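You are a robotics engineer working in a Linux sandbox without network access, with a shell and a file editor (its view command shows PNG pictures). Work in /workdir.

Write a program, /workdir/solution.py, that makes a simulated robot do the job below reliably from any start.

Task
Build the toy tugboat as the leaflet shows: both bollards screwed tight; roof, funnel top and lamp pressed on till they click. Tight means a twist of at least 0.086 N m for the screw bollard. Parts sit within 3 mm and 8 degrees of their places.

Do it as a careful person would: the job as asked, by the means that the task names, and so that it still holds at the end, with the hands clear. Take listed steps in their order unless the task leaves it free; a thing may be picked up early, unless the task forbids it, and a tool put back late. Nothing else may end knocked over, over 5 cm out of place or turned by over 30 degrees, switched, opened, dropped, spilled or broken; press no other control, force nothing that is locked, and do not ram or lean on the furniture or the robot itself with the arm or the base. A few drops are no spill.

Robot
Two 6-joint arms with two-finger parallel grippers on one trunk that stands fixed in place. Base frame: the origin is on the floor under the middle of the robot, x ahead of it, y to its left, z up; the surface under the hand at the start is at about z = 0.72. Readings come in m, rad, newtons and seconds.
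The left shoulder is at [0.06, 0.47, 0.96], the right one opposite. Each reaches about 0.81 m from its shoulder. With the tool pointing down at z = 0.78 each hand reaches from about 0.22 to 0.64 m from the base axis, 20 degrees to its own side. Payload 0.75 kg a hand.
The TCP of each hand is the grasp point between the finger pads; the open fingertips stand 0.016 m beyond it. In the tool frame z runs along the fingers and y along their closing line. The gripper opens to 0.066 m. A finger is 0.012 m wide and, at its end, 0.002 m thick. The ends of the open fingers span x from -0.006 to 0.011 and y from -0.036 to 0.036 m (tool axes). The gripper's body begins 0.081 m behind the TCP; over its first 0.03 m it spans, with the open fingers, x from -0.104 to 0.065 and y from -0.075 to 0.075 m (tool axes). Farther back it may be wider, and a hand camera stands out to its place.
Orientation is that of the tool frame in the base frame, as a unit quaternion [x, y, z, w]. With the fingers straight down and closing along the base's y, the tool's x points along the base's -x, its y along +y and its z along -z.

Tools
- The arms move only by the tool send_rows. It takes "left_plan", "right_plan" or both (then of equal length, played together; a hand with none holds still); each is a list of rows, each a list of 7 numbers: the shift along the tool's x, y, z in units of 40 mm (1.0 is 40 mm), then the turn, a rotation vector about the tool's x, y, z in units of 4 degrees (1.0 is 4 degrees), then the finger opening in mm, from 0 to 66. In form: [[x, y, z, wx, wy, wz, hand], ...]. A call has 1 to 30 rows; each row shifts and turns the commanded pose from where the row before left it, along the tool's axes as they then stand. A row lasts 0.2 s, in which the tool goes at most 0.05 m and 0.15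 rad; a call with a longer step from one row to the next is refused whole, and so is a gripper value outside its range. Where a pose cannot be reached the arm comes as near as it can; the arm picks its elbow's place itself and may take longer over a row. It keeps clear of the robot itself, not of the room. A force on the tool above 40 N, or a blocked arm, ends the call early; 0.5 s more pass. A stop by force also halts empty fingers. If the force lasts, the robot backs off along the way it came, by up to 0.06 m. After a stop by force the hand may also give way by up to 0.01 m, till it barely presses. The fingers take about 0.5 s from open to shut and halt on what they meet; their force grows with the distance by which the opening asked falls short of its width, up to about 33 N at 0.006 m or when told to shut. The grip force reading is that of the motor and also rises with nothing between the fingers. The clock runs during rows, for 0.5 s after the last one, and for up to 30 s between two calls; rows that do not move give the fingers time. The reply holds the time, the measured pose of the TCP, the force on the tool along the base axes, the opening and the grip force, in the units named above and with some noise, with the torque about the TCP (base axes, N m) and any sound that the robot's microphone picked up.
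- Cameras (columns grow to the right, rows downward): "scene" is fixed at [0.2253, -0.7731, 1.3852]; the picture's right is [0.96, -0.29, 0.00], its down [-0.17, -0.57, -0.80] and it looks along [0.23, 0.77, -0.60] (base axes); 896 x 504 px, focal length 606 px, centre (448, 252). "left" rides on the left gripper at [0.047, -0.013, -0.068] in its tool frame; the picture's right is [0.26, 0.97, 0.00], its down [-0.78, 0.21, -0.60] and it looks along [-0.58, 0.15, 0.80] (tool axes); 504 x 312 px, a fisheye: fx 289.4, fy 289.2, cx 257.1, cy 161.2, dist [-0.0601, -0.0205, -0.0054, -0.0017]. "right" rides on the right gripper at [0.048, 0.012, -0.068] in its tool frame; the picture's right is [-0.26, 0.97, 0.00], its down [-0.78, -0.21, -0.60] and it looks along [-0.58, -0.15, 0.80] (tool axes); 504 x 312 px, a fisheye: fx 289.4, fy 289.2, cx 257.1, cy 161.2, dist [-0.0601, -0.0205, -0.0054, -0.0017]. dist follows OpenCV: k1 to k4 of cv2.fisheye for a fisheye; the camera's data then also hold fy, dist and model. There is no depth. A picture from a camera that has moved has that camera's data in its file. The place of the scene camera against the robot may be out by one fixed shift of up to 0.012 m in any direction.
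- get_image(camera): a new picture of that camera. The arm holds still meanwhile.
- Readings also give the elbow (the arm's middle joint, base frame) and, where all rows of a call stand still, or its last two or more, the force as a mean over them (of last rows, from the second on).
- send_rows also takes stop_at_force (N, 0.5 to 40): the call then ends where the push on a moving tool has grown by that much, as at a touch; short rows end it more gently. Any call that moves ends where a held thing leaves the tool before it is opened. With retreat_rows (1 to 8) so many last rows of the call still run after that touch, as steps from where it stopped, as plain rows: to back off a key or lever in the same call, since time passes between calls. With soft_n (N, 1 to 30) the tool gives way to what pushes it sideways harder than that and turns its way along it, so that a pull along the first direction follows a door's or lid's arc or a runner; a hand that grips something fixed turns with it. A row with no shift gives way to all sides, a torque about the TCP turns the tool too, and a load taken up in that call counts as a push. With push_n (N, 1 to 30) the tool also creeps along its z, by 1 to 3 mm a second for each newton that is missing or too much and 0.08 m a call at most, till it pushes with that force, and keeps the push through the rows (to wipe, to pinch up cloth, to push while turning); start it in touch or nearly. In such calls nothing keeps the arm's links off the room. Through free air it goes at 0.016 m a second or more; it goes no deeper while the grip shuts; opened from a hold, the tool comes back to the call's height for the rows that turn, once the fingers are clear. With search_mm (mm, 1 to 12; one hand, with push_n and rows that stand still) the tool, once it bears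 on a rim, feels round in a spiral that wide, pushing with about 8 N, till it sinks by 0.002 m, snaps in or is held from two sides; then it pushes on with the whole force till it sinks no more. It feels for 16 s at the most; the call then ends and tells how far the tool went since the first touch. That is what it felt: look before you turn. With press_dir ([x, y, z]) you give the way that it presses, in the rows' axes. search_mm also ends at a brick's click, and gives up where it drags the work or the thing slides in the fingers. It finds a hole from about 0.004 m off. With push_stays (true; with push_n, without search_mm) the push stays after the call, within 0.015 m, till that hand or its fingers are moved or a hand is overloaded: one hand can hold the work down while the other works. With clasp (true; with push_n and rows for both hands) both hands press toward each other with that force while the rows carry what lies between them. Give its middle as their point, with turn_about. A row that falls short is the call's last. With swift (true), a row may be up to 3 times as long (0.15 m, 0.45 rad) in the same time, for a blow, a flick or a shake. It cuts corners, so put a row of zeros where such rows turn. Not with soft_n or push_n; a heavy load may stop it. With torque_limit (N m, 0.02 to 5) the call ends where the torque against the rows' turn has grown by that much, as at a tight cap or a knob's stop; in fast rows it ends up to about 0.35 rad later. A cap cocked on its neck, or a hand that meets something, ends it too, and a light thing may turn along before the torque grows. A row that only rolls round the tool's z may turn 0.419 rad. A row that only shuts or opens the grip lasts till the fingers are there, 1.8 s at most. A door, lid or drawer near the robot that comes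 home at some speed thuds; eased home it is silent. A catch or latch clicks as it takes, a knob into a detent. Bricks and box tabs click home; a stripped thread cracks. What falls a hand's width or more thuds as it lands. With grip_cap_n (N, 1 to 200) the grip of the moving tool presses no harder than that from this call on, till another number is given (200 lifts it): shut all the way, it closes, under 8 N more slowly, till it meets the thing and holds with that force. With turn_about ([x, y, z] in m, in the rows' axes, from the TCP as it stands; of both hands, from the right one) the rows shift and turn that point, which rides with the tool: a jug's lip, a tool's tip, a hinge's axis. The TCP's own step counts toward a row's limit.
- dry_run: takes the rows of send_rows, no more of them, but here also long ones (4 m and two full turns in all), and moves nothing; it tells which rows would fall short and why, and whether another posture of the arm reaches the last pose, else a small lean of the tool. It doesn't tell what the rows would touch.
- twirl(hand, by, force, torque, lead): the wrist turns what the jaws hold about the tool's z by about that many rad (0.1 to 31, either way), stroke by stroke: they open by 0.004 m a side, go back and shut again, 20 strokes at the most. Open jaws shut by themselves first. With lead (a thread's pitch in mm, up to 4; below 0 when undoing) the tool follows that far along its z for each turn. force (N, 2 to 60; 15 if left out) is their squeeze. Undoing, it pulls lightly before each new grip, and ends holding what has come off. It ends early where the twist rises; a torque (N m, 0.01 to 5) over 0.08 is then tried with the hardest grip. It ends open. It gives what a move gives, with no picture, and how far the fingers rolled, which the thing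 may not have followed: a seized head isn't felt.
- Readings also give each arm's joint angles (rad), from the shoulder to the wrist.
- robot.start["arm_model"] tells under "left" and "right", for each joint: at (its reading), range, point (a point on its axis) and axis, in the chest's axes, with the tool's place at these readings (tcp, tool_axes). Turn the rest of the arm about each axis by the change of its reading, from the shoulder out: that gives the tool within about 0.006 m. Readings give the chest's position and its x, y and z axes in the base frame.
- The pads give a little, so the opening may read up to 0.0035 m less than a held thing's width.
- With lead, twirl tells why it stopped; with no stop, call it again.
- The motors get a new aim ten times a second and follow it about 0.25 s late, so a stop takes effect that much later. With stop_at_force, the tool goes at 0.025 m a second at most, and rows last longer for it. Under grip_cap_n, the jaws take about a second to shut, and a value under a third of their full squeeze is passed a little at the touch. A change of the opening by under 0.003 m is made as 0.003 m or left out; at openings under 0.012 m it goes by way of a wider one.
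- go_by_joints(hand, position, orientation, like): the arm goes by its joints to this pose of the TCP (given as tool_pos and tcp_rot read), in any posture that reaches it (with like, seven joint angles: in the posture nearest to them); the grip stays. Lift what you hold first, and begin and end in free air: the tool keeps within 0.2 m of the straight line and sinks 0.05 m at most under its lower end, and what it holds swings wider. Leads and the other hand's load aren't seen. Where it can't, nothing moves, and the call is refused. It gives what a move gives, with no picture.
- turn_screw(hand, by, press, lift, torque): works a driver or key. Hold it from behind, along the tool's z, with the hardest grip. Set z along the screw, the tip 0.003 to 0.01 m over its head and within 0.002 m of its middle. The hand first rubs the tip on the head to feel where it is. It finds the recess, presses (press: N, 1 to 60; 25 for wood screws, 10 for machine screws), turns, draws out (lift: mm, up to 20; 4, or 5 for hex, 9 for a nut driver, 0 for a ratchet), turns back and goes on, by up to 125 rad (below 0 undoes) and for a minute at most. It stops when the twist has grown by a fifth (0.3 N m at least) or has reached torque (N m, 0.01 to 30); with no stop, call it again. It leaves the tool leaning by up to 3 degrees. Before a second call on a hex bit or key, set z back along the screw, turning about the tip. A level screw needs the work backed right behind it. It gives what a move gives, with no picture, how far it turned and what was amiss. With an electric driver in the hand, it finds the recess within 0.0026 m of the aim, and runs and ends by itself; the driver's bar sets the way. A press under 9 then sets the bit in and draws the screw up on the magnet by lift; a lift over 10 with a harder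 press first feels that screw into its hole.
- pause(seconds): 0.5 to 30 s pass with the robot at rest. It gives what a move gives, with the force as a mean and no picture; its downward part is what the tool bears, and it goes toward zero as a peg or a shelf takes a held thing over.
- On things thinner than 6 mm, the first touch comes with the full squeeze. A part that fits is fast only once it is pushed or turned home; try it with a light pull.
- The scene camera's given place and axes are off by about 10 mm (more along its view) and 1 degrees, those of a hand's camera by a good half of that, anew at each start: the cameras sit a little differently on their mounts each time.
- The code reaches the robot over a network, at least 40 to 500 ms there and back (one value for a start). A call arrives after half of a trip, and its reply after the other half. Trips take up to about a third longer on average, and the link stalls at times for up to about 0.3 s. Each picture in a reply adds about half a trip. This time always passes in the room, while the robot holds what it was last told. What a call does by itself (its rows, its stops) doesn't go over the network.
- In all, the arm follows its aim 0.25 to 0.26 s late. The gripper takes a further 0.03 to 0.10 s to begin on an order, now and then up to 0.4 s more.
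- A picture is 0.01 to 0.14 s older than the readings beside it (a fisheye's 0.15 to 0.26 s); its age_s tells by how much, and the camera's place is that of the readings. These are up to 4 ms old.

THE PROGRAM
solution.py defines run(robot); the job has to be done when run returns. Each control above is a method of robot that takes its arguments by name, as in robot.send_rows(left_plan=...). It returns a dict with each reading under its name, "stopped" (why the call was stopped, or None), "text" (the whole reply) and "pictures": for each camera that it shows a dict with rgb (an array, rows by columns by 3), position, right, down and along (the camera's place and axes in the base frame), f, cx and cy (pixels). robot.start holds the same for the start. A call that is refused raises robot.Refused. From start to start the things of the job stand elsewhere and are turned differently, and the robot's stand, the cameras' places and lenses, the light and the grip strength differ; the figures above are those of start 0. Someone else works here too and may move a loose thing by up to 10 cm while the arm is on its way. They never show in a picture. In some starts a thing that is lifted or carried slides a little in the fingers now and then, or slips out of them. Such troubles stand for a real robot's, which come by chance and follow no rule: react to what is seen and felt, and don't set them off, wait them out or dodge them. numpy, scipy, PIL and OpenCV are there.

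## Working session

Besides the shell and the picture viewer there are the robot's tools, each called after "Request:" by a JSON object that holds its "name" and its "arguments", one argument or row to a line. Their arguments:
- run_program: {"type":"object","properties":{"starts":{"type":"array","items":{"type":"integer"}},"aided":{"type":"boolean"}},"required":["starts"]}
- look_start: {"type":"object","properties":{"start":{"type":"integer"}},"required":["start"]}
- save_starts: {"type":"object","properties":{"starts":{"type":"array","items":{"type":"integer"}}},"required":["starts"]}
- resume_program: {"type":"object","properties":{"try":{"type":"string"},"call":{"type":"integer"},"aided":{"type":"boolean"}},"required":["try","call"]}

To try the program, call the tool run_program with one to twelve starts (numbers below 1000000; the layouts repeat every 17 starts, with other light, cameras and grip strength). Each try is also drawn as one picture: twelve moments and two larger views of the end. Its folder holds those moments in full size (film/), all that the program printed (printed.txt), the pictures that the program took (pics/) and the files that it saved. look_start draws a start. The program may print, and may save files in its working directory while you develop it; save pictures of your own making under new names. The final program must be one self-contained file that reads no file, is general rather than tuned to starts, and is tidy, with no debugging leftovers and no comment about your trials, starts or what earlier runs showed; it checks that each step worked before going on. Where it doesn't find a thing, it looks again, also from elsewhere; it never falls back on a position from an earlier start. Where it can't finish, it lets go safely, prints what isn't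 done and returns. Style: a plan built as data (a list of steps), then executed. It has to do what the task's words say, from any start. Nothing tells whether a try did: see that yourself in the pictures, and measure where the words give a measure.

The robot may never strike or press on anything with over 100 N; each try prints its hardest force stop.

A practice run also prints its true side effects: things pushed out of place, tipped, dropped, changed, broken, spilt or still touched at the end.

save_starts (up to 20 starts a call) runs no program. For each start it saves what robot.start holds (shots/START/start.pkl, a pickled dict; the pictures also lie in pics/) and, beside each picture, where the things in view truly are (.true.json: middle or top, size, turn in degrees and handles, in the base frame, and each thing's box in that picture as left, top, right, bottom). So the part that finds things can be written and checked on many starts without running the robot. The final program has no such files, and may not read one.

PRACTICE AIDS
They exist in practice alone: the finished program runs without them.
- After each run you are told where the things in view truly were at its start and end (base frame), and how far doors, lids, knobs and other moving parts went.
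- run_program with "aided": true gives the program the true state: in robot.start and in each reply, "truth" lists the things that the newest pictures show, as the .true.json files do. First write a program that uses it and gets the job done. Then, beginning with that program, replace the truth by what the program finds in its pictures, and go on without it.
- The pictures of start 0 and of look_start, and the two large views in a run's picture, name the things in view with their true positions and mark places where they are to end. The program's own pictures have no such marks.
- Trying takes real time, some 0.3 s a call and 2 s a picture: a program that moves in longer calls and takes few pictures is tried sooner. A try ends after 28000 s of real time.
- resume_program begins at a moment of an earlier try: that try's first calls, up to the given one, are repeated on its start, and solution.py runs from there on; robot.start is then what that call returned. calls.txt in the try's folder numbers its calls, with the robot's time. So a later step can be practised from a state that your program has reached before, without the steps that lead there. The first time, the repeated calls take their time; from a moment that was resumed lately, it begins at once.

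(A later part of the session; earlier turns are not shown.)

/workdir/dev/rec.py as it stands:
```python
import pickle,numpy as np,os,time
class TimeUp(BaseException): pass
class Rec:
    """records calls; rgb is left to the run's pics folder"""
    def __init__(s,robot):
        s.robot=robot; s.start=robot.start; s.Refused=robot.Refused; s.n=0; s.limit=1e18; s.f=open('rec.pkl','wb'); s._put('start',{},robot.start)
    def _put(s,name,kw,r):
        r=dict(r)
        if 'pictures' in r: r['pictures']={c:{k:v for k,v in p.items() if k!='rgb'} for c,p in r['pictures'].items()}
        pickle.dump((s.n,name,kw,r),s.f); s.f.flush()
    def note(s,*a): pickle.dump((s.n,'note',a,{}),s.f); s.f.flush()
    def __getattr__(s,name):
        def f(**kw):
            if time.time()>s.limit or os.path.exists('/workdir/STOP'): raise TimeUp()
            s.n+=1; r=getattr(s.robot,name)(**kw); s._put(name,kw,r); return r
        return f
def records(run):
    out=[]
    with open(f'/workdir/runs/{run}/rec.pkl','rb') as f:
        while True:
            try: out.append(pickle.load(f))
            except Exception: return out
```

Request:
{"name": "run_program", "arguments": {
  "starts": [104,107,327,305,359,319,309,344,322,308],
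  "aided": true
}}

```text
start 104: the program ran to its end; ended at 2186 s after 1198 calls; force stops 0; side effects: none; picture: runs/041_start104/film.png
truly, at the start (base frame, m): ballast weight middle [0.56, 0.228, 0.738], turned -50.0 degrees; ballast weight middle [0.505, 0.298, 0.738], turned 143.0 degrees; toy tug deck middle [0.305, 0.085, 0.737], turned -89.0 degrees; toy tug cabin middle [0.534, -0.188, 0.771], turned -126.0 degrees; wheelhouse middle [0.564, -0.022, 0.746], turned -97.0 degrees; red funnel ring middle [0.464, -0.098, 0.735], turned 79.0 degrees; white funnel ring middle [0.377, -0.206, 0.735], turned -84.0 degrees; red funnel ring middle [0.297, -0.239, 0.735], turned -114.0 degrees; toy mast middle [0.275, -0.142, 0.761], turned -83.0 degrees; pennant middle [0.232, -0.257, 0.737], turned 94.0 degrees; life ring middle [0.512, 0.426, 0.733], turned 161.0 degrees; toy barrel middle [0.427, 0.288, 0.742], turned -32.0 degrees; life ring middle [0.261, 0.328, 0.733], turned -161.0 degrees; toy barrel middle [0.443, 0.333, 0.742], turned 110.0 degrees; paddle wheel middle [0.342, 0.297, 0.751], turned 179.0 degrees; screw bollard middle [0.335, 0.426, 0.738], turned 132.0 degrees
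truly, at the end (base frame, m): toy tug deck middle [0.46, 0.071, 0.781], turned -91.0 degrees; toy tug cabin middle [0.461, 0.071, 0.821], turned -91.0 degrees; wheelhouse middle [0.461, 0.044, 0.832], turned -91.0 degrees; red funnel ring middle [0.462, 0.096, 0.821], turned 4.0 degrees; white funnel ring middle [0.462, 0.096, 0.835], turned 0.0 degrees; red funnel ring middle [0.462, 0.096, 0.849], turned -166.0 degrees; toy mast middle [0.461, 0.044, 0.89], turned -22.0 degrees; pennant middle [0.461, 0.057, 0.892], turned -90.0 degrees; life ring middle [0.497, 0.146, 0.783], turned 132.0 degrees; toy barrel middle [0.43, 0.0, 0.792], turned 12.0 degrees; life ring middle [0.427, 0.148, 0.783], turned 176.0 degrees; paddle wheel middle [0.463, 0.237, 0.764], turned -91.0 degrees; screw bollard middle [0.462, 0.181, 0.788], turned 96.0 degrees; wheelhouse roof middle [0.461, 0.044, 0.858], turned -91.0 degrees; funnel top middle [0.461, 0.097, 0.865], turned -51.0 degrees; masthead lamp middle [0.461, 0.044, 0.925], turned -144.0 degrees
fore bollard: the fingers did not close on the bollard
fore bollard: the fingers did not close on the bollard
fore bollard: the fingers did not close on the bollard
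lamp: the lamp does not sit in its place
undone [] astray []

start 107: the program ran to its end; ended at 1854 s after 1081 calls; force stops 0; side effects: none; picture: runs/041_start107/film.png
truly, at the start (base frame, m): ballast weight middle [0.552, -0.019, 0.738], turned 179.0 degrees; ballast weight middle [0.388, 0.139, 0.738], turned 5.0 degrees; toy tug deck middle [0.305, -0.115, 0.737], turned -89.0 degrees; toy tug cabin middle [0.538, -0.407, 0.771], turned 121.0 degrees; wheelhouse middle [0.435, -0.32, 0.746], turned -88.0 degrees; red funnel ring middle [0.548, -0.299, 0.735], turned -75.0 degrees; white funnel ring middle [0.355, -0.429, 0.735], turned -89.0 degrees; red funnel ring middle [0.391, -0.373, 0.735], turned -99.0 degrees; toy mast middle [0.275, -0.342, 0.761], turned -83.0 degrees; pennant middle [0.338, -0.339, 0.737], turned 134.0 degrees; life ring middle [0.405, 0.199, 0.733], turned -137.0 degrees; toy barrel middle [0.344, 0.109, 0.742], turned 0.0 degrees; life ring middle [0.28, 0.127, 0.733], turned -83.0 degrees; toy barrel middle [0.27, 0.068, 0.742], turned -95.0 degrees; paddle wheel middle [0.525, 0.165, 0.751], turned -89.0 degrees; screw bollard middle [0.501, 0.22, 0.738], turned 5.0 degrees
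truly, at the end (base frame, m): toy tug deck middle [0.461, -0.125, 0.781], turned -91.0 degrees; toy tug cabin middle [0.461, -0.124, 0.821], turned -90.0 degrees; wheelhouse middle [0.462, -0.151, 0.832], turned -90.0 degrees; red funnel ring middle [0.462, -0.099, 0.821], turned -82.0 degrees; white funnel ring middle [0.462, -0.099, 0.835], turned 13.0 degrees; red funnel ring middle [0.462, -0.099, 0.849], turned -21.0 degrees; toy mast middle [0.462, -0.151, 0.89], turned -56.0 degrees; pennant middle [0.462, -0.138, 0.892], turned -90.0 degrees; life ring middle [0.427, -0.048, 0.783], turned -88.0 degrees; toy barrel middle [0.432, -0.195, 0.792], turned 19.0 degrees; life ring middle [0.496, -0.048, 0.783], turned -135.0 degrees; toy barrel middle [0.489, -0.195, 0.792], turned -110.0 degrees; paddle wheel middle [0.463, 0.039, 0.764], turned -90.0 degrees; screw bollard middle [0.462, -0.017, 0.788], turned 25.0 degrees; screw bollard middle [0.46, -0.231, 0.788], turned -77.0 degrees; wheelhouse roof middle [0.462, -0.151, 0.857], turned -90.0 degrees
aft bollard: the bollard is not right down
undone [] astray []

start 327: the program ran to its end; ended at 1815 s after 1022 calls; force stops 0; side effects: none; picture: runs/041_start327/film.png
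truly, at the start (base frame, m): ballast weight middle [0.59, 0.372, 0.738], turned 28.0 degrees; ballast weight middle [0.353, 0.279, 0.738], turned -167.0 degrees; toy tug deck middle [0.405, 0.035, 0.737], turned -89.0 degrees; toy tug cabin middle [0.625, -0.23, 0.771], turned -88.0 degrees; wheelhouse middle [0.547, -0.192, 0.746], turned -1.0 degrees; red funnel ring middle [0.455, -0.155, 0.735], turned -86.0 degrees; white funnel ring middle [0.458, -0.265, 0.735], turned 72.0 degrees; red funnel ring middle [0.404, -0.279, 0.735], turned -176.0 degrees; toy mast middle [0.375, -0.192, 0.761], turned -83.0 degrees; pennant middle [0.348, -0.243, 0.737], turned -55.0 degrees; life ring middle [0.38, 0.345, 0.733], turned -91.0 degrees; toy barrel middle [0.378, 0.234, 0.742], turned 37.0 degrees; life ring middle [0.436, 0.28, 0.733], turned 70.0 degrees; toy barrel middle [0.556, 0.32, 0.742], turned -20.0 degrees; paddle wheel middle [0.62, 0.292, 0.751], turned -18.0 degrees; screw bollard middle [0.51, 0.363, 0.738], turned -120.0 degrees
truly, at the end (base frame, m): toy tug deck middle [0.559, 0.023, 0.781], turned -90.0 degrees; toy tug cabin middle [0.559, 0.022, 0.821], turned -90.0 degrees; wheelhouse middle [0.559, -0.004, 0.832], turned 90.0 degrees; red funnel ring middle [0.559, 0.048, 0.821], turned 0.0 degrees; white funnel ring middle [0.559, 0.048, 0.835], turned 26.0 degrees; red funnel ring middle [0.559, 0.048, 0.849], turned 127.0 degrees; toy mast middle [0.559, -0.004, 0.89], turned -146.0 degrees; pennant middle [0.558, 0.008, 0.892], turned -89.0 degrees; life ring middle [0.524, 0.098, 0.783], turned 3.0 degrees; toy barrel middle [0.531, -0.049, 0.792], turned -33.0 degrees; life ring middle [0.594, 0.099, 0.783], turned -8.0 degrees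; paddle wheel middle [0.559, 0.187, 0.764], turned -90.0 degrees; screw bollard middle [0.56, -0.083, 0.788], turned 130.0 degrees; screw bollard middle [0.559, 0.131, 0.788], turned 115.0 degrees; wheelhouse roof middle [0.559, -0.004, 0.857], turned -91.0 degrees; funnel top middle [0.559, 0.048, 0.865], turned -69.0 degrees
aft bollard: the fingers did not close on the bollard
aft bollard: the bollard is not right down
undone [] astray []

start 305: the program ran to its end; ended at 2150 s after 974 calls; force stops 0; side effects: none; picture: runs/041_start305/film.png
truly, at the start (base frame, m): ballast weight middle [0.61, 0.374, 0.738], turned -38.0 degrees; ballast weight middle [0.455, 0.238, 0.738], turned -154.0 degrees; toy tug deck middle [0.355, 0.035, 0.737], turned -89.0 degrees; toy tug cabin middle [0.575, -0.23, 0.771], turned -88.0 degrees; wheelhouse middle [0.485, -0.17, 0.746], turned -88.0 degrees; red funnel ring middle [0.609, -0.025, 0.735], turned 11.0 degrees; white funnel ring middle [0.394, -0.168, 0.735], turned 168.0 degrees; red funnel ring middle [0.405, -0.217, 0.735], turned -95.0 degrees; toy mast middle [0.325, -0.192, 0.761], turned -83.0 degrees; pennant middle [0.328, -0.238, 0.737], turned 0.0 degrees; life ring middle [0.33, 0.345, 0.733], turned -91.0 degrees; toy barrel middle [0.449, 0.319, 0.742], turned -101.0 degrees; life ring middle [0.33, 0.277, 0.733], turned -83.0 degrees; toy barrel middle [0.408, 0.306, 0.742], turned -166.0 degrees; paddle wheel middle [0.582, 0.265, 0.751], turned 27.0 degrees; screw bollard middle [0.52, 0.378, 0.738], turned -60.0 degrees
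truly, at the end (base frame, m): toy tug deck middle [0.511, 0.023, 0.781], turned -90.0 degrees; toy tug cabin middle [0.511, 0.022, 0.821], turned -90.0 degrees; wheelhouse middle [0.511, -0.004, 0.832], turned -90.0 degrees; red funnel ring middle [0.511, 0.048, 0.849], turned -39.0 degrees; white funnel ring middle [0.511, 0.048, 0.835], turned 113.0 degrees; red funnel ring middle [0.511, 0.048, 0.821], turned -20.0 degrees; toy mast middle [0.511, -0.005, 0.89], turned -176.0 degrees; pennant middle [0.512, 0.007, 0.892], turned -92.0 degrees; life ring middle [0.476, 0.099, 0.783], turned -152.0 degrees; toy barrel middle [0.54, -0.049, 0.792], turned -64.0 degrees; life ring middle [0.546, 0.099, 0.783], turned 23.0 degrees; toy barrel middle [0.482, -0.048, 0.792], turned -103.0 degrees; paddle wheel middle [0.512, 0.188, 0.764], turned -90.0 degrees; screw bollard middle [0.511, 0.133, 0.788], turned -97.0 degrees; screw bollard middle [0.51, -0.081, 0.788], turned 80.0 degrees; wheelhouse roof middle [0.511, -0.004, 0.857], turned -90.0 degrees
lower red funnel ring: the red funnel ring is not where it was
undone [] astray []

start 359: the program ran to its end; ended at 1663 s after 896 calls; force stops 0; side effects: none; picture: runs/041_start359/film.png
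truly, at the start (base frame, m): ballast weight middle [0.56, 0.228, 0.738], turned -50.0 degrees; ballast weight middle [0.505, 0.298, 0.738], turned 143.0 degrees; toy tug deck middle [0.305, 0.085, 0.737], turned -89.0 degrees; toy tug cabin middle [0.534, -0.188, 0.771], turned -126.0 degrees; wheelhouse middle [0.564, -0.022, 0.746], turned -97.0 degrees; red funnel ring middle [0.464, -0.098, 0.735], turned 79.0 degrees; white funnel ring middle [0.377, -0.206, 0.735], turned -84.0 degrees; red funnel ring middle [0.297, -0.239, 0.735], turned -114.0 degrees; toy mast middle [0.275, -0.142, 0.761], turned -83.0 degrees; pennant middle [0.232, -0.257, 0.737], turned 94.0 degrees; life ring middle [0.512, 0.426, 0.733], turned 161.0 degrees; toy barrel middle [0.427, 0.288, 0.742], turned -32.0 degrees; life ring middle [0.261, 0.328, 0.733], turned -161.0 degrees; toy barrel middle [0.443, 0.333, 0.742], turned 110.0 degrees; paddle wheel middle [0.342, 0.297, 0.751], turned 179.0 degrees; screw bollard middle [0.335, 0.426, 0.738], turned 132.0 degrees
truly, at the end (base frame, m): toy tug deck middle [0.46, 0.071, 0.781], turned -90.0 degrees; toy tug cabin middle [0.46, 0.071, 0.821], turned -90.0 degrees; wheelhouse middle [0.46, 0.044, 0.832], turned -90.0 degrees; red funnel ring middle [0.459, 0.097, 0.821], turned 23.0 degrees; white funnel ring middle [0.459, 0.097, 0.835], turned 21.0 degrees; red funnel ring middle [0.459, 0.097, 0.849], turned -177.0 degrees; toy mast middle [0.46, 0.044, 0.89], turned -13.0 degrees; pennant middle [0.46, 0.056, 0.892], turned -91.0 degrees; life ring middle [0.495, 0.147, 0.783], turned 129.0 degrees; toy barrel middle [0.432, 0.0, 0.792], turned 8.0 degrees; life ring middle [0.425, 0.147, 0.783], turned -176.0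 degrees; toy barrel middle [0.489, 0.0, 0.792], turned 10.0 degrees; paddle wheel middle [0.459, 0.236, 0.764], turned -90.0 degrees; screw bollard middle [0.459, 0.181, 0.788], turned 91.0 degrees; screw bollard middle [0.46, -0.033, 0.788], turned -46.0 degrees; wheelhouse roof middle [0.46, 0.044, 0.857], turned -90.0 degrees
pennant: the fingers did not get down beside the pennant
undone [] astray []

start 319: the program ran to its end; ended at 1839 s after 994 calls; force stops 0; side effects: none; picture: runs/041_start319/film.png
truly, at the start (base frame, m): ballast weight middle [0.489, 0.375, 0.738], turned -11.0 degrees; ballast weight middle [0.472, 0.231, 0.738], turned 66.0 degrees; toy tug deck middle [0.305, 0.035, 0.737], turned -89.0 degrees; toy tug cabin middle [0.552, -0.291, 0.771], turned 138.0 degrees; wheelhouse middle [0.418, -0.18, 0.746], turned -27.0 degrees; red funnel ring middle [0.233, -0.224, 0.735], turned 18.0 degrees; white funnel ring middle [0.313, -0.298, 0.735], turned 10.0 degrees; red funnel ring middle [0.565, 0.004, 0.735], turned 50.0 degrees; toy mast middle [0.275, -0.192, 0.761], turned -83.0 degrees; pennant middle [0.262, -0.288, 0.737], turned -119.0 degrees; life ring middle [0.369, 0.355, 0.733], turned -171.0 degrees; toy barrel middle [0.316, 0.22, 0.742], turned -58.0 degrees; life ring middle [0.261, 0.293, 0.733], turned 92.0 degrees; toy barrel middle [0.365, 0.231, 0.742], turned -18.0 degrees; paddle wheel middle [0.525, 0.315, 0.751], turned -89.0 degrees; screw bollard middle [0.421, 0.37, 0.738], turned 111.0 degrees
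truly, at the end (base frame, m): toy tug deck middle [0.459, 0.024, 0.781], turned -91.0 degrees; toy tug cabin middle [0.459, 0.024, 0.821], turned -91.0 degrees; wheelhouse middle [0.459, -0.003, 0.832], turned 89.0 degrees; red funnel ring middle [0.46, 0.049, 0.849], turned 168.0 degrees; white funnel ring middle [0.459, 0.049, 0.835], turned -168.0 degrees; red funnel ring middle [0.459, 0.05, 0.821], turned 40.0 degrees; toy mast middle [0.459, -0.002, 0.89], turned 179.0 degrees; pennant middle [0.459, 0.01, 0.892], turned -90.0 degrees; life ring middle [0.495, 0.099, 0.783], turned -131.0 degrees; toy barrel middle [0.429, -0.047, 0.792], turned -148.0 degrees; life ring middle [0.426, 0.101, 0.783], turned 90.0 degrees; toy barrel middle [0.486, -0.047, 0.792], turned 54.0 degrees; paddle wheel middle [0.463, 0.189, 0.764], turned -91.0 degrees; screw bollard middle [0.458, -0.081, 0.788], turned -20.0 degrees; screw bollard middle [0.461, 0.133, 0.788], turned -109.0 degrees; wheelhouse roof middle [0.459, -0.003, 0.858], turned -91.0 degrees
undone [] astray []

start 309: the program ran to its end; ended at 2140 s after 1115 calls; force stops 0; side effects: none; picture: runs/041_start309/film.png
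truly, at the start (base frame, m): ballast weight middle [0.297, 0.378, 0.738], turned -10.0 degrees; ballast weight middle [0.453, 0.274, 0.738], turned -101.0 degrees; toy tug deck middle [0.355, 0.035, 0.737], turned -89.0 degrees; toy tug cabin middle [0.575, -0.23, 0.771], turned -88.0 degrees; wheelhouse middle [0.395, -0.146, 0.746], turned -171.0 degrees; red funnel ring middle [0.281, -0.19, 0.735], turned -113.0 degrees; white funnel ring middle [0.28, -0.287, 0.735], turned 59.0 degrees; red funnel ring middle [0.608, -0.084, 0.735], turned -30.0 degrees; toy mast middle [0.325, -0.192, 0.761], turned -83.0 degrees; pennant middle [0.453, -0.162, 0.737], turned 50.0 degrees; life ring middle [0.353, 0.37, 0.733], turned -30.0 degrees; toy barrel middle [0.555, 0.247, 0.742], turned 93.0 degrees; life ring middle [0.399, 0.264, 0.733], turned 136.0 degrees; toy barrel middle [0.332, 0.286, 0.742], turned 87.0 degrees; paddle wheel middle [0.534, 0.327, 0.751], turned 25.0 degrees; screw bollard middle [0.607, 0.196, 0.738], turned -49.0 degrees
truly, at the end (base frame, m): toy tug deck middle [0.512, 0.021, 0.781], turned -89.0 degrees; toy tug cabin middle [0.512, 0.021, 0.821], turned -89.0 degrees; wheelhouse middle [0.513, -0.006, 0.832], turned -89.0 degrees; red funnel ring middle [0.512, 0.047, 0.849], turned -107.0 degrees; white funnel ring middle [0.511, 0.047, 0.835], turned 31.0 degrees; red funnel ring middle [0.511, 0.047, 0.821], turned -23.0 degrees; toy mast middle [0.513, -0.006, 0.89], turned 9.0 degrees; pennant middle [0.512, 0.006, 0.892], turned -86.0 degrees; life ring middle [0.476, 0.096, 0.783], turned -106.0 degrees; toy barrel middle [0.484, -0.051, 0.792], turned 123.0 degrees; life ring middle [0.545, 0.098, 0.783], turned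 -149.0 degrees; toy barrel middle [0.542, -0.049, 0.792], turned 150.0 degrees; paddle wheel middle [0.509, 0.187, 0.764], turned -89.0 degrees; screw bollard middle [0.513, -0.083, 0.788], turned -137.0 degrees; screw bollard middle [0.509, 0.131, 0.788], turned -9.0 degrees; wheelhouse roof middle [0.513, -0.006, 0.857], turned -89.0 degrees
fore bollard: the bollard is not where it was
fore bollard: the bollard did not come tight
pennant: the pennant does not sit in its place
undone [] astray []

start 344: the program ran to its end; ended at 1894 s after 1067 calls; force stops 0; side effects: none; picture: runs/041_start344/film.png
truly, at the start (base frame, m): ballast weight middle [0.59, 0.372, 0.738], turned 28.0 degrees; ballast weight middle [0.353, 0.279, 0.738], turned -167.0 degrees; toy tug deck middle [0.405, 0.035, 0.737], turned -89.0 degrees; toy tug cabin middle [0.625, -0.23, 0.771], turned -88.0 degrees; wheelhouse middle [0.547, -0.192, 0.746], turned -1.0 degrees; red funnel ring middle [0.455, -0.155, 0.735], turned -86.0 degrees; white funnel ring middle [0.458, -0.265, 0.735], turned 72.0 degrees; red funnel ring middle [0.404, -0.279, 0.735], turned -176.0 degrees; toy mast middle [0.375, -0.192, 0.761], turned -83.0 degrees; pennant middle [0.348, -0.243, 0.737], turned -55.0 degrees; life ring middle [0.38, 0.345, 0.733], turned -91.0 degrees; toy barrel middle [0.378, 0.234, 0.742], turned 37.0 degrees; life ring middle [0.436, 0.28, 0.733], turned 70.0 degrees; toy barrel middle [0.556, 0.32, 0.742], turned -20.0 degrees; paddle wheel middle [0.62, 0.292, 0.751], turned -18.0 degrees; screw bollard middle [0.51, 0.363, 0.738], turned -120.0 degrees
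truly, at the end (base frame, m): toy tug deck middle [0.56, 0.022, 0.781], turned -90.0 degrees; toy tug cabin middle [0.561, 0.021, 0.821], turned -90.0 degrees; wheelhouse middle [0.562, -0.006, 0.832], turned 90.0 degrees; red funnel ring middle [0.561, 0.047, 0.821], turned -5.0 degrees; white funnel ring middle [0.561, 0.047, 0.835], turned 31.0 degrees; red funnel ring middle [0.561, 0.047, 0.849], turned 133.0 degrees; toy mast middle [0.562, -0.006, 0.89], turned -137.0 degrees; pennant middle [0.561, 0.007, 0.892], turned -85.0 degrees; life ring middle [0.525, 0.098, 0.783], turned 4.0 degrees; toy barrel middle [0.532, -0.05, 0.792], turned -34.0 degrees; life ring middle [0.595, 0.098, 0.783], turned -8.0 degrees; toy barrel middle [0.59, -0.05, 0.792], turned -106.0 degrees; paddle wheel middle [0.56, 0.187, 0.764], turned -89.0 degrees; screw bollard middle [0.559, 0.13, 0.788], turned 166.0 degrees; screw bollard middle [0.56, -0.084, 0.788], turned 91.0 degrees; wheelhouse roof middle [0.562, -0.006, 0.858], turned -90.0 degrees
lamp: the right arm was stopped: stopped in row 4 (right hand): the held thing left the tool; the commanded pose is now the measured one
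lamp: the lamp did not click
undone [] astray []

start 322: the program ran to its end; ended at 2651 s after 1354 calls; force stops 0; side effects: none; picture: runs/041_start322/film.png
truly, at the start (base frame, m): ballast weight middle [0.61, 0.374, 0.738], turned -38.0 degrees; ballast weight middle [0.455, 0.238, 0.738], turned -154.0 degrees; toy tug deck middle [0.355, 0.035, 0.737], turned -89.0 degrees; toy tug cabin middle [0.575, -0.23, 0.771], turned -88.0 degrees; wheelhouse middle [0.485, -0.17, 0.746], turned -88.0 degrees; red funnel ring middle [0.609, -0.025, 0.735], turned 11.0 degrees; white funnel ring middle [0.394, -0.168, 0.735], turned 168.0 degrees; red funnel ring middle [0.405, -0.217, 0.735], turned -95.0 degrees; toy mast middle [0.325, -0.192, 0.761], turned -83.0 degrees; pennant middle [0.328, -0.238, 0.737], turned 0.0 degrees; life ring middle [0.33, 0.345, 0.733], turned -91.0 degrees; toy barrel middle [0.449, 0.319, 0.742], turned -101.0 degrees; life ring middle [0.33, 0.277, 0.733], turned -83.0 degrees; toy barrel middle [0.408, 0.306, 0.742], turned -166.0 degrees; paddle wheel middle [0.582, 0.265, 0.751], turned 27.0 degrees; screw bollard middle [0.52, 0.378, 0.738], turned -60.0 degrees
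truly, at the end (base frame, m): toy tug deck middle [0.511, 0.024, 0.781], turned -91.0 degrees; toy tug cabin middle [0.511, 0.024, 0.821], turned -91.0 degrees; wheelhouse middle [0.51, -0.002, 0.832], turned -91.0 degrees; red funnel ring middle [0.511, 0.05, 0.849], turned -35.0 degrees; white funnel ring middle [0.511, 0.05, 0.835], turned -147.0 degrees; red funnel ring middle [0.511, 0.05, 0.821], turned -152.0 degrees; toy mast middle [0.51, -0.002, 0.89], turned -29.0 degrees; pennant middle [0.511, 0.01, 0.892], turned -95.0 degrees; life ring middle [0.477, 0.1, 0.783], turned -108.0 degrees; toy barrel middle [0.539, -0.048, 0.792], turned -53.0 degrees; life ring middle [0.547, 0.099, 0.783], turned 13.0 degrees; toy barrel middle [0.482, -0.047, 0.792], turned -103.0 degrees; paddle wheel middle [0.511, 0.188, 0.764], turned -90.0 degrees; screw bollard middle [0.511, 0.133, 0.788], turned -102.0 degrees; screw bollard middle [0.511, -0.081, 0.788], turned 19.0 degrees; wheelhouse roof middle [0.51, -0.002, 0.858], turned -91.0 degrees
white funnel ring: the right arm was stopped: stopped in row 11 (right hand): the held thing left the tool; the commanded pose is now the measured one
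lamp: the lamp did not go in
lamp: the lamp did not go in
undone [] astray []

start 308: the program ran to its end; ended at 1738 s after 906 calls; force stops 0; side effects: none; picture: runs/041_start308/film.png
truly, at the start (base frame, m): ballast weight middle [0.56, 0.228, 0.738], turned -50.0 degrees; ballast weight middle [0.505, 0.298, 0.738], turned 143.0 degrees; toy tug deck middle [0.305, 0.085, 0.737], turned -89.0 degrees; toy tug cabin middle [0.534, -0.188, 0.771], turned -126.0 degrees; wheelhouse middle [0.564, -0.022, 0.746], turned -97.0 degrees; red funnel ring middle [0.464, -0.098, 0.735], turned 79.0 degrees; white funnel ring middle [0.377, -0.206, 0.735], turned -84.0 degrees; red funnel ring middle [0.297, -0.239, 0.735], turned -114.0 degrees; toy mast middle [0.275, -0.142, 0.761], turned -83.0 degrees; pennant middle [0.232, -0.257, 0.737], turned 94.0 degrees; life ring middle [0.512, 0.426, 0.733], turned 161.0 degrees; toy barrel middle [0.427, 0.288, 0.742], turned -32.0 degrees; life ring middle [0.261, 0.328, 0.733], turned -161.0 degrees; toy barrel middle [0.443, 0.333, 0.742], turned 110.0 degrees; paddle wheel middle [0.342, 0.297, 0.751], turned 179.0 degrees; screw bollard middle [0.335, 0.426, 0.738], turned 132.0 degrees
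truly, at the end (base frame, m): toy tug deck middle [0.459, 0.071, 0.781], turned -91.0 degrees; toy tug cabin middle [0.459, 0.07, 0.821], turned -91.0 degrees; wheelhouse middle [0.458, 0.043, 0.832], turned -91.0 degrees; red funnel ring middle [0.459, 0.096, 0.821], turned 18.0 degrees; white funnel ring middle [0.459, 0.096, 0.835], turned 20.0 degrees; red funnel ring middle [0.459, 0.096, 0.849], turned -169.0 degrees; toy mast middle [0.459, 0.043, 0.89], turned -36.0 degrees; pennant middle [0.459, 0.055, 0.892], turned -94.0 degrees; life ring middle [0.495, 0.146, 0.783], turned 134.0 degrees; toy barrel middle [0.43, 0.0, 0.792], turned 17.0 degrees; life ring middle [0.426, 0.147, 0.783], turned 172.0 degrees; toy barrel middle [0.487, -0.001, 0.792], turned 10.0 degrees; paddle wheel middle [0.464, 0.237, 0.764], turned -91.0 degrees; screw bollard middle [0.462, 0.181, 0.788], turned 93.0 degrees; screw bollard middle [0.457, -0.033, 0.788], turned -62.0 degrees; wheelhouse roof middle [0.458, 0.043, 0.858], turned -91.0 degrees
undone [] astray []
```

```bash
cd /workdir; grep "!!" runs/041*/log.txt | cut -c1-200; echo; awk '/STEP fore bollard/,/STEP port barrel/' runs/041_start104/log.txt | grep -v "in hand" | cut -c1-190 | head -150
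```

```text
runs/041_start104/log.txt: 335 !! setback fore bollard the fingers did not close on the bollard
runs/041_start104/log.txt: 397 !! setback fore bollard the fingers did not close on the bollard
runs/041_start104/log.txt: 420 !! setback fore bollard the fingers did not close on the bollard
runs/041_start104/log.txt:1048 !! setback lamp the lamp does not sit in its place
runs/041_start107/log.txt: 359 !! setback aft bollard the bollard is not right down
runs/041_start305/log.txt: 606 !! setback lower red funnel ring the red funnel ring is not where it was
runs/041_start309/log.txt: 278 !! setback fore bollard the bollard is not where it was
runs/041_start309/log.txt: 516 !! setback fore bollard the bollard did not come tight
runs/041_start309/log.txt: 990 !! setback pennant the pennant does not sit in its place
runs/041_start322/log.txt: 630 !! setback white funnel ring the right arm was stopped: stopped in row 11 (right hand): the held thing left the tool; the commanded pose is now the measured one
runs/041_start322/log.txt:1028 !! setback lamp the lamp did not go in
runs/041_start322/log.txt:1170 !! setback lamp the lamp did not go in
runs/041_start327/log.txt: 169 !! setback aft bollard the fingers did not close on the bollard
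runs/041_start327/log.txt: 273 !! setback aft bollard the bollard is not right down
runs/041_start344/log.txt: 888 !! setback lamp the right arm was stopped: stopped in row 4 (right hand): the held thing left the tool; the commanded pose is now the measured one
runs/041_start344/log.txt: 942 !! setback lamp the lamp did not click
runs/041_start359/log.txt: 760 !! setback pennant the fingers did not get down beside the pennant

 287 STEP fore bollard
 287 bollard left tilt -20.00 toll 1.04 
 291   look 0.94 trim [0.0 0.3 -0.5 -0.0 -0.2 -0.0] part 1.04/114 [0.0 0.3 0.0 -0.0 -0.0 0.0] None/boat/[-0.7 1.3 0.0] o0291
 293     steer 10.00 0.00 [-0.4 0.1 5.0] 0.46 owed 0.08 F [-0.3 0.6 0.8]
 294     steer 3.96 0.00 [-1.6 -0.3 -0.5] 1.67 owed 0.00 F [-1.6 0.6 1.9]
 295     steer 0.00 0.00 [0.8 0.0 -1.4] 0.84 owed 0.00 F [1.9 0.3 -0.2]
 296   gripped 24.10 25.10 0.59 -0.96
 297   look 0.95 trim [-0.2 0.3 -0.5 -0.0 -0.2 -0.0] host None/boat/[-0.7 1.3 0.0] o0297
 298   low route 20 [54.0 89.3 89.4 89.4 112.8 113.4 108.7 108.7 108.7 108.7]
 301     slid? 0.13 1.83
 301   look 0.75 trim [-0.7 -0.1 -0.3 -0.0 -0.2 -0.0] host [0.0 0.0 0.0 0.0 0.0 0.0]/boat/[-0.3 1.6 -0.1] o0301
 303     slid? 0.14 1.49
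 303   look 0.83 trim [-0.5 -0.1 -0.2 -0.0 -0.2 -0.0] host [0.0 0.0 0.0 0.0 0.0 0.0]/boat/[-0.3 1.9 -0.2] o0303
 304     steer 0.00 0.00 [-1.4 2.6 15.6] 2.95 owed 0.00 F [-2.5 2.1 0.7]
 305     steer 0.00 0.00 [-0.5 0.1 16.3] 0.55 owed 0.00 F [-1.5 0.5 0.5]
 306     steer 5.00 0.00 [-0.4 0.6 11.2] 0.78 owed 0.00 F [-4.2 2.9 0.6]
 307     steer 5.00 0.00 [0.7 -0.2 6.7] 0.71 owed 0.51 F [-1.8 0.8 -1.0]
 308     steer 1.98 0.00 [1.0 -0.8 6.8] 1.27 owed 2.49 F [-0.1 1.8 2.3]
 309     steer 1.50 0.00 [0.8 -0.7 6.7] 1.04 owed 3.89 F [1.3 -0.8 6.1]
 309   put True 6.69 0.73
 311   opened 41.20 41.10 [-1.3 1.2 -2.8]
 313   sits? [136.7 136.6 136.6] 0.68 6.02 0.94 None/boat/[0.7 2.4 0.5] o0313
 318   look 0.86 trim [0.2 -1.0 -0.2 0.5 0.2 -0.1] part 1.11/145 [-0.5 1.0 -0.4 -0.0 -0.1 0.0] None/boat/[0.6 2.8 0.8] o0318
 318   screw right 25 0.00 [-1.2 0.5 5.6 -0.5 0.8 0.0] to go 28.37
 320     steer 0.00 0.00 [-0.0 -1.0 17.7] 1.03 owed 0.00 F [-1.8 -3.0 -0.4]
 321     steer 10.00 0.00 [1.8 0.9 3.0] 1.96 owed 0.77 F [1.3 0.8 0.5]
 322     steer 1.50 0.00 [-0.9 -0.4 -0.8] 0.97 owed 0.00 F [-0.7 -1.7 -0.1]
 324     stroke 24 to go 25.25 False 0.06 [0.6 -0.6] 24.80 [4.6 3.5 0.0]  None
 330     stroke 24 to go 22.13 False 0.02 [0.8 3.8] 24.60 [4.2 2.7 0.1]  None
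 335 !! setback fore bollard the fingers did not close on the bollard
 338 STEP fore bollard
 342   sits? [117.7 118.0 118.9] 2.80 4.31 0.21 None/boat/[0.9 2.3 0.8] o0342
 345   sits? [119.7 120.0 119.7] 1.25 5.59 0.60 None/boat/[1.1 2.2 0.5] o0345
 348   look 0.89 trim [-0.2 -0.5 -0.1 0.4 0.2 0.1] part 1.12/144 [-0.2 0.1 -0.9 0.2 0.0 0.0] None/boat/[0.7 2.2 0.5] o0348
 348   screw right 25 0.00 [-1.3 -0.2 4.7 -0.3 -0.4 0.0] to go 23.41
 350     steer 10.00 0.00 [-0.9 -1.4 3.7] 1.64 owed 0.00 F [-3.8 -4.8 1.6]
 351     steer 1.67 0.00 [-2.5 -0.9 -6.1] 2.64 owed 0.00 F [-0.5 0.4 -0.2]
 352     steer 0.00 0.00 [-1.0 -1.1 -10.4] 1.50 owed 0.00 F [4.2 3.2 -0.9]
 354     stroke 24 to go 20.29 False 0.07 [0.3 -0.5] 24.10 [4.9 4.9 -1.4]  None
 360     stroke 24 to go 17.17 False -0.01 [1.3 -0.2] 24.40 [-0.3 0.7 -3.8]  None
 366     stroke 24 to go 14.05 False 0.05 [2.0 1.9] 24.40 [1.6 1.1 -3.1]  None
 372     stroke 24 to go 10.93 False 0.06 [1.9 1.2] 24.40 [2.4 2.0 -0.9]  None
 378     stroke 24 to go 7.81 False 0.05 [2.3 0.8] 24.40 [3.6 3.5 0.6]  None
 383     steer 1.50 0.00 [-1.8 -0.7 1.5] 1.98 owed 0.00 F [-0.5 -1.3 -0.8]
 385     stroke 24 to go 4.69 False 0.03 [2.5 0.3] 24.40 [3.4 2.3 -0.4]  None
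 390     steer 2.86 0.00 [-0.7 0.5 -1.8] 0.89 owed 0.00 F [4.5 4.9 -0.6]
 392     stroke 24 to go 1.57 False 0.04 [2.6 -0.6] 24.40 [2.8 0.9 -1.9]  None
 397 !! setback fore bollard the fingers did not close on the bollard
 400 STEP fore bollard
 404   sits? [111.4 99.9 111.5] 2.21 0.04 0.36 None/boat/[1.3 2.5 0.8] o0404
 407   sits? [109.9 106.1 109.6] 0.97 1.37 0.65 None/boat/[1.9 2.4 0.7] o0407
 410   look 0.91 trim [0.2 -0.5 -0.4 0.3 0.1 0.0] part 1.11/137 [0.4 0.3 -0.5 0.1 0.2 0.0] None/boat/[2.2 2.7 0.7] o0410
 410   screw right 24 0.00 [-0.5 0.3 0.9 0.1 -0.5 0.0] to go 4.42
 412     steer 0.00 0.00 [-0.9 -0.5 14.8] 1.02 owed 0.00 F [-0.5 -0.9 0.5]
 413     steer 10.00 0.00 [-1.4 -0.8 -0.5] 1.61 owed 0.00 F [2.5 3.1 -0.3]
 415     stroke 23 to go 1.43 False 0.05 [2.0 -0.5] 24.40 [3.2 3.1 -2.5]  None
 420 !! setback fore bollard the fingers did not close on the bollard
 423 STEP fore bollard
 427   sits? [113.7 86.2 112.8] 2.04 -0.28 0.12 None/boat/[2.1 2.3 0.8] o0427
 430   sits? [109.8 111.2 110.0] 1.14 1.15 0.17 None/boat/[2.2 2.1 1.1] o0430
 433   look 0.91 trim [0.1 -0.2 -0.5 0.3 0.0 0.0] part 1.07/138 [-0.1 -0.2 -1.0 -0.0 0.0 -0.0] None/boat/[2.2 1.7 1.0] o0433
 433   screw right 21 0.00 [-0.9 -0.8 0.2 0.1 -0.1 -0.0] to go 0.91
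 435     steer 10.00 0.00 [-3.2 -1.7 -1.1] 3.60 owed 0.00 F [-2.2 -3.3 -0.7]
 436     steer 0.00 0.00 [1.5 1.7 3.5] 2.28 owed 0.00 F [1.2 0.6 0.4]
 437     steer 0.00 0.00 [-3.2 -2.5 -5.6] 4.00 owed 0.00 F [2.9 1.8 -0.7]
 439     stroke 20 to go -1.69 False 0.04 [1.2 -1.2] 24.40 [6.1 6.3 0.6]  None
 445     stroke 20 to go -4.29 False 0.06 [1.7 0.6] 24.40 [2.9 1.3 -0.9]  None
 451       stop the right arm was stopped: stopped in row 14 (right hand): the torque grew by the amount asked; the commanded pose is now the measured one
 451     stroke 12 to go -5.85 True -0.21 [1.9 -0.0] 24.40 [-2.7 -4.1 1.2]  None
 457     stroke 3 to go -6.24 False 0.16 [2.7 1.0] 24.10 [5.8 6.4 -2.7] TEST None
 462     steer 0.00 0.00 [-1.1 0.6 -4.4] 1.23 owed 0.00 F [1.8 2.9 0.5]
 464     stroke 3 to go -6.63 False 0.14 [1.1 -0.7] 24.40 [-1.1 0.7 -3.9] TEST None
 469     steer 0.00 0.00 [-0.4 0.7 -10.0] 0.82 owed 0.00 F [2.5 3.1 5.7]
 471     stroke 3 to go -7.02 False 0.09 [2.1 0.3] 24.10 [1.4 1.9 2.7] TEST None
 477     stroke 3 to go -7.41 False 0.13 [2.6 -0.2] 23.90 [2.0 1.8 -0.2] TEST None
 482     steer 0.00 0.00 [0.1 0.2 -6.4] 0.16 owed 0.00 F [2.5 2.2 -0.4]
 484     stroke 3 to go -7.80 False 0.11 [1.7 0.1] 24.40 [0.0 0.3 -0.4] TEST None
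 489     steer 0.00 0.00 [-2.0 0.8 -4.6] 2.18 owed 0.00 F [0.9 1.4 -0.7]
 490     steer 0.00 0.00 [-0.8 -0.5 -6.1] 0.98 owed 0.00 F [-3.4 -3.7 0.2]
 492     stroke 3 to go -8.19 False 0.07 [2.4 -0.3] 23.90 [5.0 4.1 5.0] TEST None
 497     steer 0.00 0.00 [-1.1 0.9 -9.1] 1.37 owed 0.00 F [2.7 3.5 0.6]
 499       stop the right arm was stopped: stopped in row 3 (right hand): the torque grew by the amount asked; the commanded pose is now the measured one
 499     stroke 1 to go -8.32 True -0.26 [2.6 -0.2] 23.70 [-3.8 -3.8 -0.7]  None
 505     stroke 3 to go -8.71 False 0.10 [1.8 0.2] 24.10 [5.9 6.4 -2.9] TEST None
 510     steer 0.00 0.00 [-0.6 -0.9 -10.1] 1.06 owed 0.00 F [2.9 3.6 3.5]
 512     stroke 3 to go -9.10 False 0.37 [1.2 0.3] 24.10 [5.0 7.2 5.3] TEST None
 517   sits? [104.3 102.4 108.0] 0.94 -0.85 0.33 None/boat/[2.4 0.3 -0.1] o0517
 517 time fore bollard 972 real 1454 cpu 41
 517 == saved fore bollard
 517 STEP port barrel
```

```bash
cd /workdir/dev; cat > t69.py <<'E'
from harness import *
from rec import records
run,side,a,b=sys.argv[1],sys.argv[2],int(sys.argv[3]),int(sys.argv[4]); key=sys.argv[5] if len(sys.argv)>5 else 'zzz'
for n,name,kw,r in records(run):
    if a<=n<=b and name!='note':
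        plan=kw.get(side+'_plan',[])
        t=[(x['centre'],x['yaw'],x['tilt']) for x in r.get('truth',[]) if key in x['name'] and 'centre' in x]
        print(n,name,len(plan),plan and round(plan[-1][6],1),{k:v for k,v in kw.items() if k in('grip_cap_n','torque_limit')},r.get('clock'),r.get(side+'_tool_pos'),r.get(side+'_opening'),r.get(side+'_grip_force'),r.get(side+'_ft_torque'),r.get('heard') or '',t)
E
python3 t69.py 041_start104 right 322 336 bollard | cut -c1-260;  python3 t69.py 041_start104 right 392 398 bollard | cut -c1-260; python3 t69.py 041_start104 right 415 421 bollard | cut -c1-260
```

```text
322 send_rows 5 35.1 {} 590.6 [0.4576, -0.0263, 0.8101] 0.0349 0.1 [0.0, -0.04, -0.04]  [([0.46, 0.182, 0.788], 97.0, 0)]
323 send_rows 1 0.0 {'grip_cap_n': 20} 591.9 [0.458, -0.0264, 0.8089] 0.0248 18.4 [0.06, -0.04, -0.05]  [([0.46, 0.182, 0.788], 97.0, 0)]
324 send_rows 24 0.0 {'torque_limit': 0.13} 599.4 [0.4639, -0.0315, 0.8084] 0.0248 18.4 [-0.01, 0.07, 0.06]  [([0.46, 0.182, 0.788], 97.0, 0)]
325 send_rows 2 0.0 {} 600.4 [0.4636, -0.0316, 0.8082] 0.0248 18.4 [-0.01, -0.05, -0.01]  [([0.46, 0.182, 0.788], 97.0, 0)]
326 send_rows 1 35.1 {} 601.5 [0.4631, -0.0313, 0.808] 0.0347 0.0 [-0.01, -0.05, 0.0]  [([0.46, 0.182, 0.788], 97.0, 0)]
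327 go_by_joints 0 [] {} 602.4 [0.4627, -0.0314, 0.8108] 0.0347 0.1 [0.02, -0.05, 0.02]  [([0.46, 0.182, 0.788], 97.0, 0)]
328 send_rows 26 35.1 {} 608.2 [0.4579, -0.0256, 0.8117] 0.0347 0.0 [-0.02, 0.04, -0.03]  [([0.46, 0.182, 0.788], 97.0, 0)]
329 send_rows 1 0.0 {'grip_cap_n': 20} 609.5 [0.4575, -0.0257, 0.8145] 0.0246 18.3 [-0.05, -0.01, -0.04]  [([0.46, 0.182, 0.788], 97.0, 0)]
330 send_rows 25 0.0 {'torque_limit': 0.13} 616.5 [0.4642, -0.0317, 0.8141] 0.0246 19.3 [-0.11, 0.04, 0.02]  [([0.46, 0.182, 0.788], 97.0, 0)]
331 send_rows 2 0.0 {} 617.5 [0.4639, -0.0319, 0.814] 0.0246 18.3 [0.05, -0.14, 0.0]  [([0.46, 0.182, 0.788], 97.0, 0)]
332 send_rows 1 35.1 {} 618.6 [0.4629, -0.0319, 0.8137] 0.0347 0.1 [0.01, -0.05, 0.03]  [([0.46, 0.182, 0.788], 97.0, 0)]
333 go_by_joints 0 [] {} 619.5 [0.4635, -0.0311, 0.8201] 0.0347 0.0 [0.0, -0.02, -0.01]  [([0.46, 0.182, 0.788], 97.0, 0)]
334 send_rows 26 35.1 {} 625.5 [0.4576, -0.0253, 0.812] 0.0347 0.1 [-0.04, 0.01, -0.02]  [([0.46, 0.182, 0.788], 97.0, 0)]
335 send_rows 1 0.0 {'grip_cap_n': 20} 626.7 [0.4572, -0.0251, 0.8152] 0.0246 18.1 [-0.06, 0.1, -0.05]  [([0.46, 0.182, 0.788], 97.0, 0)]
336 send_rows 2 0.0 {} 627.8 [0.4564, -0.0251, 0.8152] 0.0246 18.2 [0.01, -0.03, -0.03]  [([0.46, 0.182, 0.788], 97.0, 0)]
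392 send_rows 25 0.0 {'torque_limit': 0.13} 769.6 [0.462, -0.0344, 0.8057] 0.0244 18.5 [-0.04, -0.1, 0.04]  [([0.46, 0.181, 0.788], 97.0, 0)]
393 send_rows 2 0.0 {} 770.7 [0.4618, -0.0345, 0.8056] 0.0244 18.1 [0.02, -0.2, -0.04]  [([0.46, 0.181, 0.788], 97.0, 0)]
394 send_rows 1 35.1 {} 771.8 [0.4607, -0.0349, 0.8054] 0.0353 0.1 [-0.03, 0.02, 0.06]  [([0.46, 0.181, 0.788], 97.0, 0)]
395 go_by_joints 0 [] {} 772.7 [0.4605, -0.0344, 0.8092] 0.0353 0.1 [0.02, -0.08, -0.02]  [([0.46, 0.181, 0.788], 97.0, 0)]
396 send_rows 26 35.1 {} 778.5 [0.4602, -0.0256, 0.8072] 0.0353 0.0 [-0.03, 0.0, -0.04]  [([0.46, 0.181, 0.788], 97.0, 0)]
397 send_rows 1 0.0 {'grip_cap_n': 20} 780.0 [0.4608, -0.0242, 0.8136] 0.0237 17.7 [-0.02, 0.08, -0.05]  [([0.46, 0.181, 0.788], 97.0, 0)]
398 send_rows 2 0.0 {} 781.1 [0.4608, -0.0242, 0.8136] 0.0237 16.9 [-0.01, -0.02, 0.03]  [([0.46, 0.181, 0.788], 97.0, 0)]
415 send_rows 24 0.0 {'torque_limit': 0.13} 811.3 [0.4594, -0.0324, 0.8033] 0.0244 17.3 [0.0, -0.17, 0.04]  [([0.459, 0.181, 0.788], 97.0, 0)]
416 send_rows 2 0.0 {} 812.4 [0.4591, -0.0323, 0.8032] 0.0244 16.8 [-0.05, -0.11, -0.05]  [([0.459, 0.181, 0.788], 97.0, 0)]
417 send_rows 1 35.1 {} 813.4 [0.4582, -0.0319, 0.803] 0.0353 0.0 [0.0, -0.02, -0.02]  [([0.459, 0.181, 0.788], 97.0, 0)]
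418 go_by_joints 0 [] {} 814.3 [0.4581, -0.0321, 0.8055] 0.0353 0.1 [-0.02, 0.0, -0.01]  [([0.459, 0.181, 0.788], 97.0, 0)]
419 send_rows 25 35.1 {} 820.0 [0.4628, -0.0272, 0.8072] 0.0353 0.1 [-0.01, -0.01, -0.03]  [([0.459, 0.181, 0.788], 97.0, 0)]
420 send_rows 1 0.0 {'grip_cap_n': 20} 821.2 [0.4623, -0.0254, 0.8102] 0.0244 17.8 [-0.03, 0.05, -0.05]  [([0.459, 0.181, 0.788], 97.0, 0)]
421 send_rows 2 0.0 {} 822.3 [0.4624, -0.0253, 0.8101] 0.0244 18.1 [-0.06, 0.06, 0.0]  [([0.459, 0.181, 0.788], 97.0, 0)]
```

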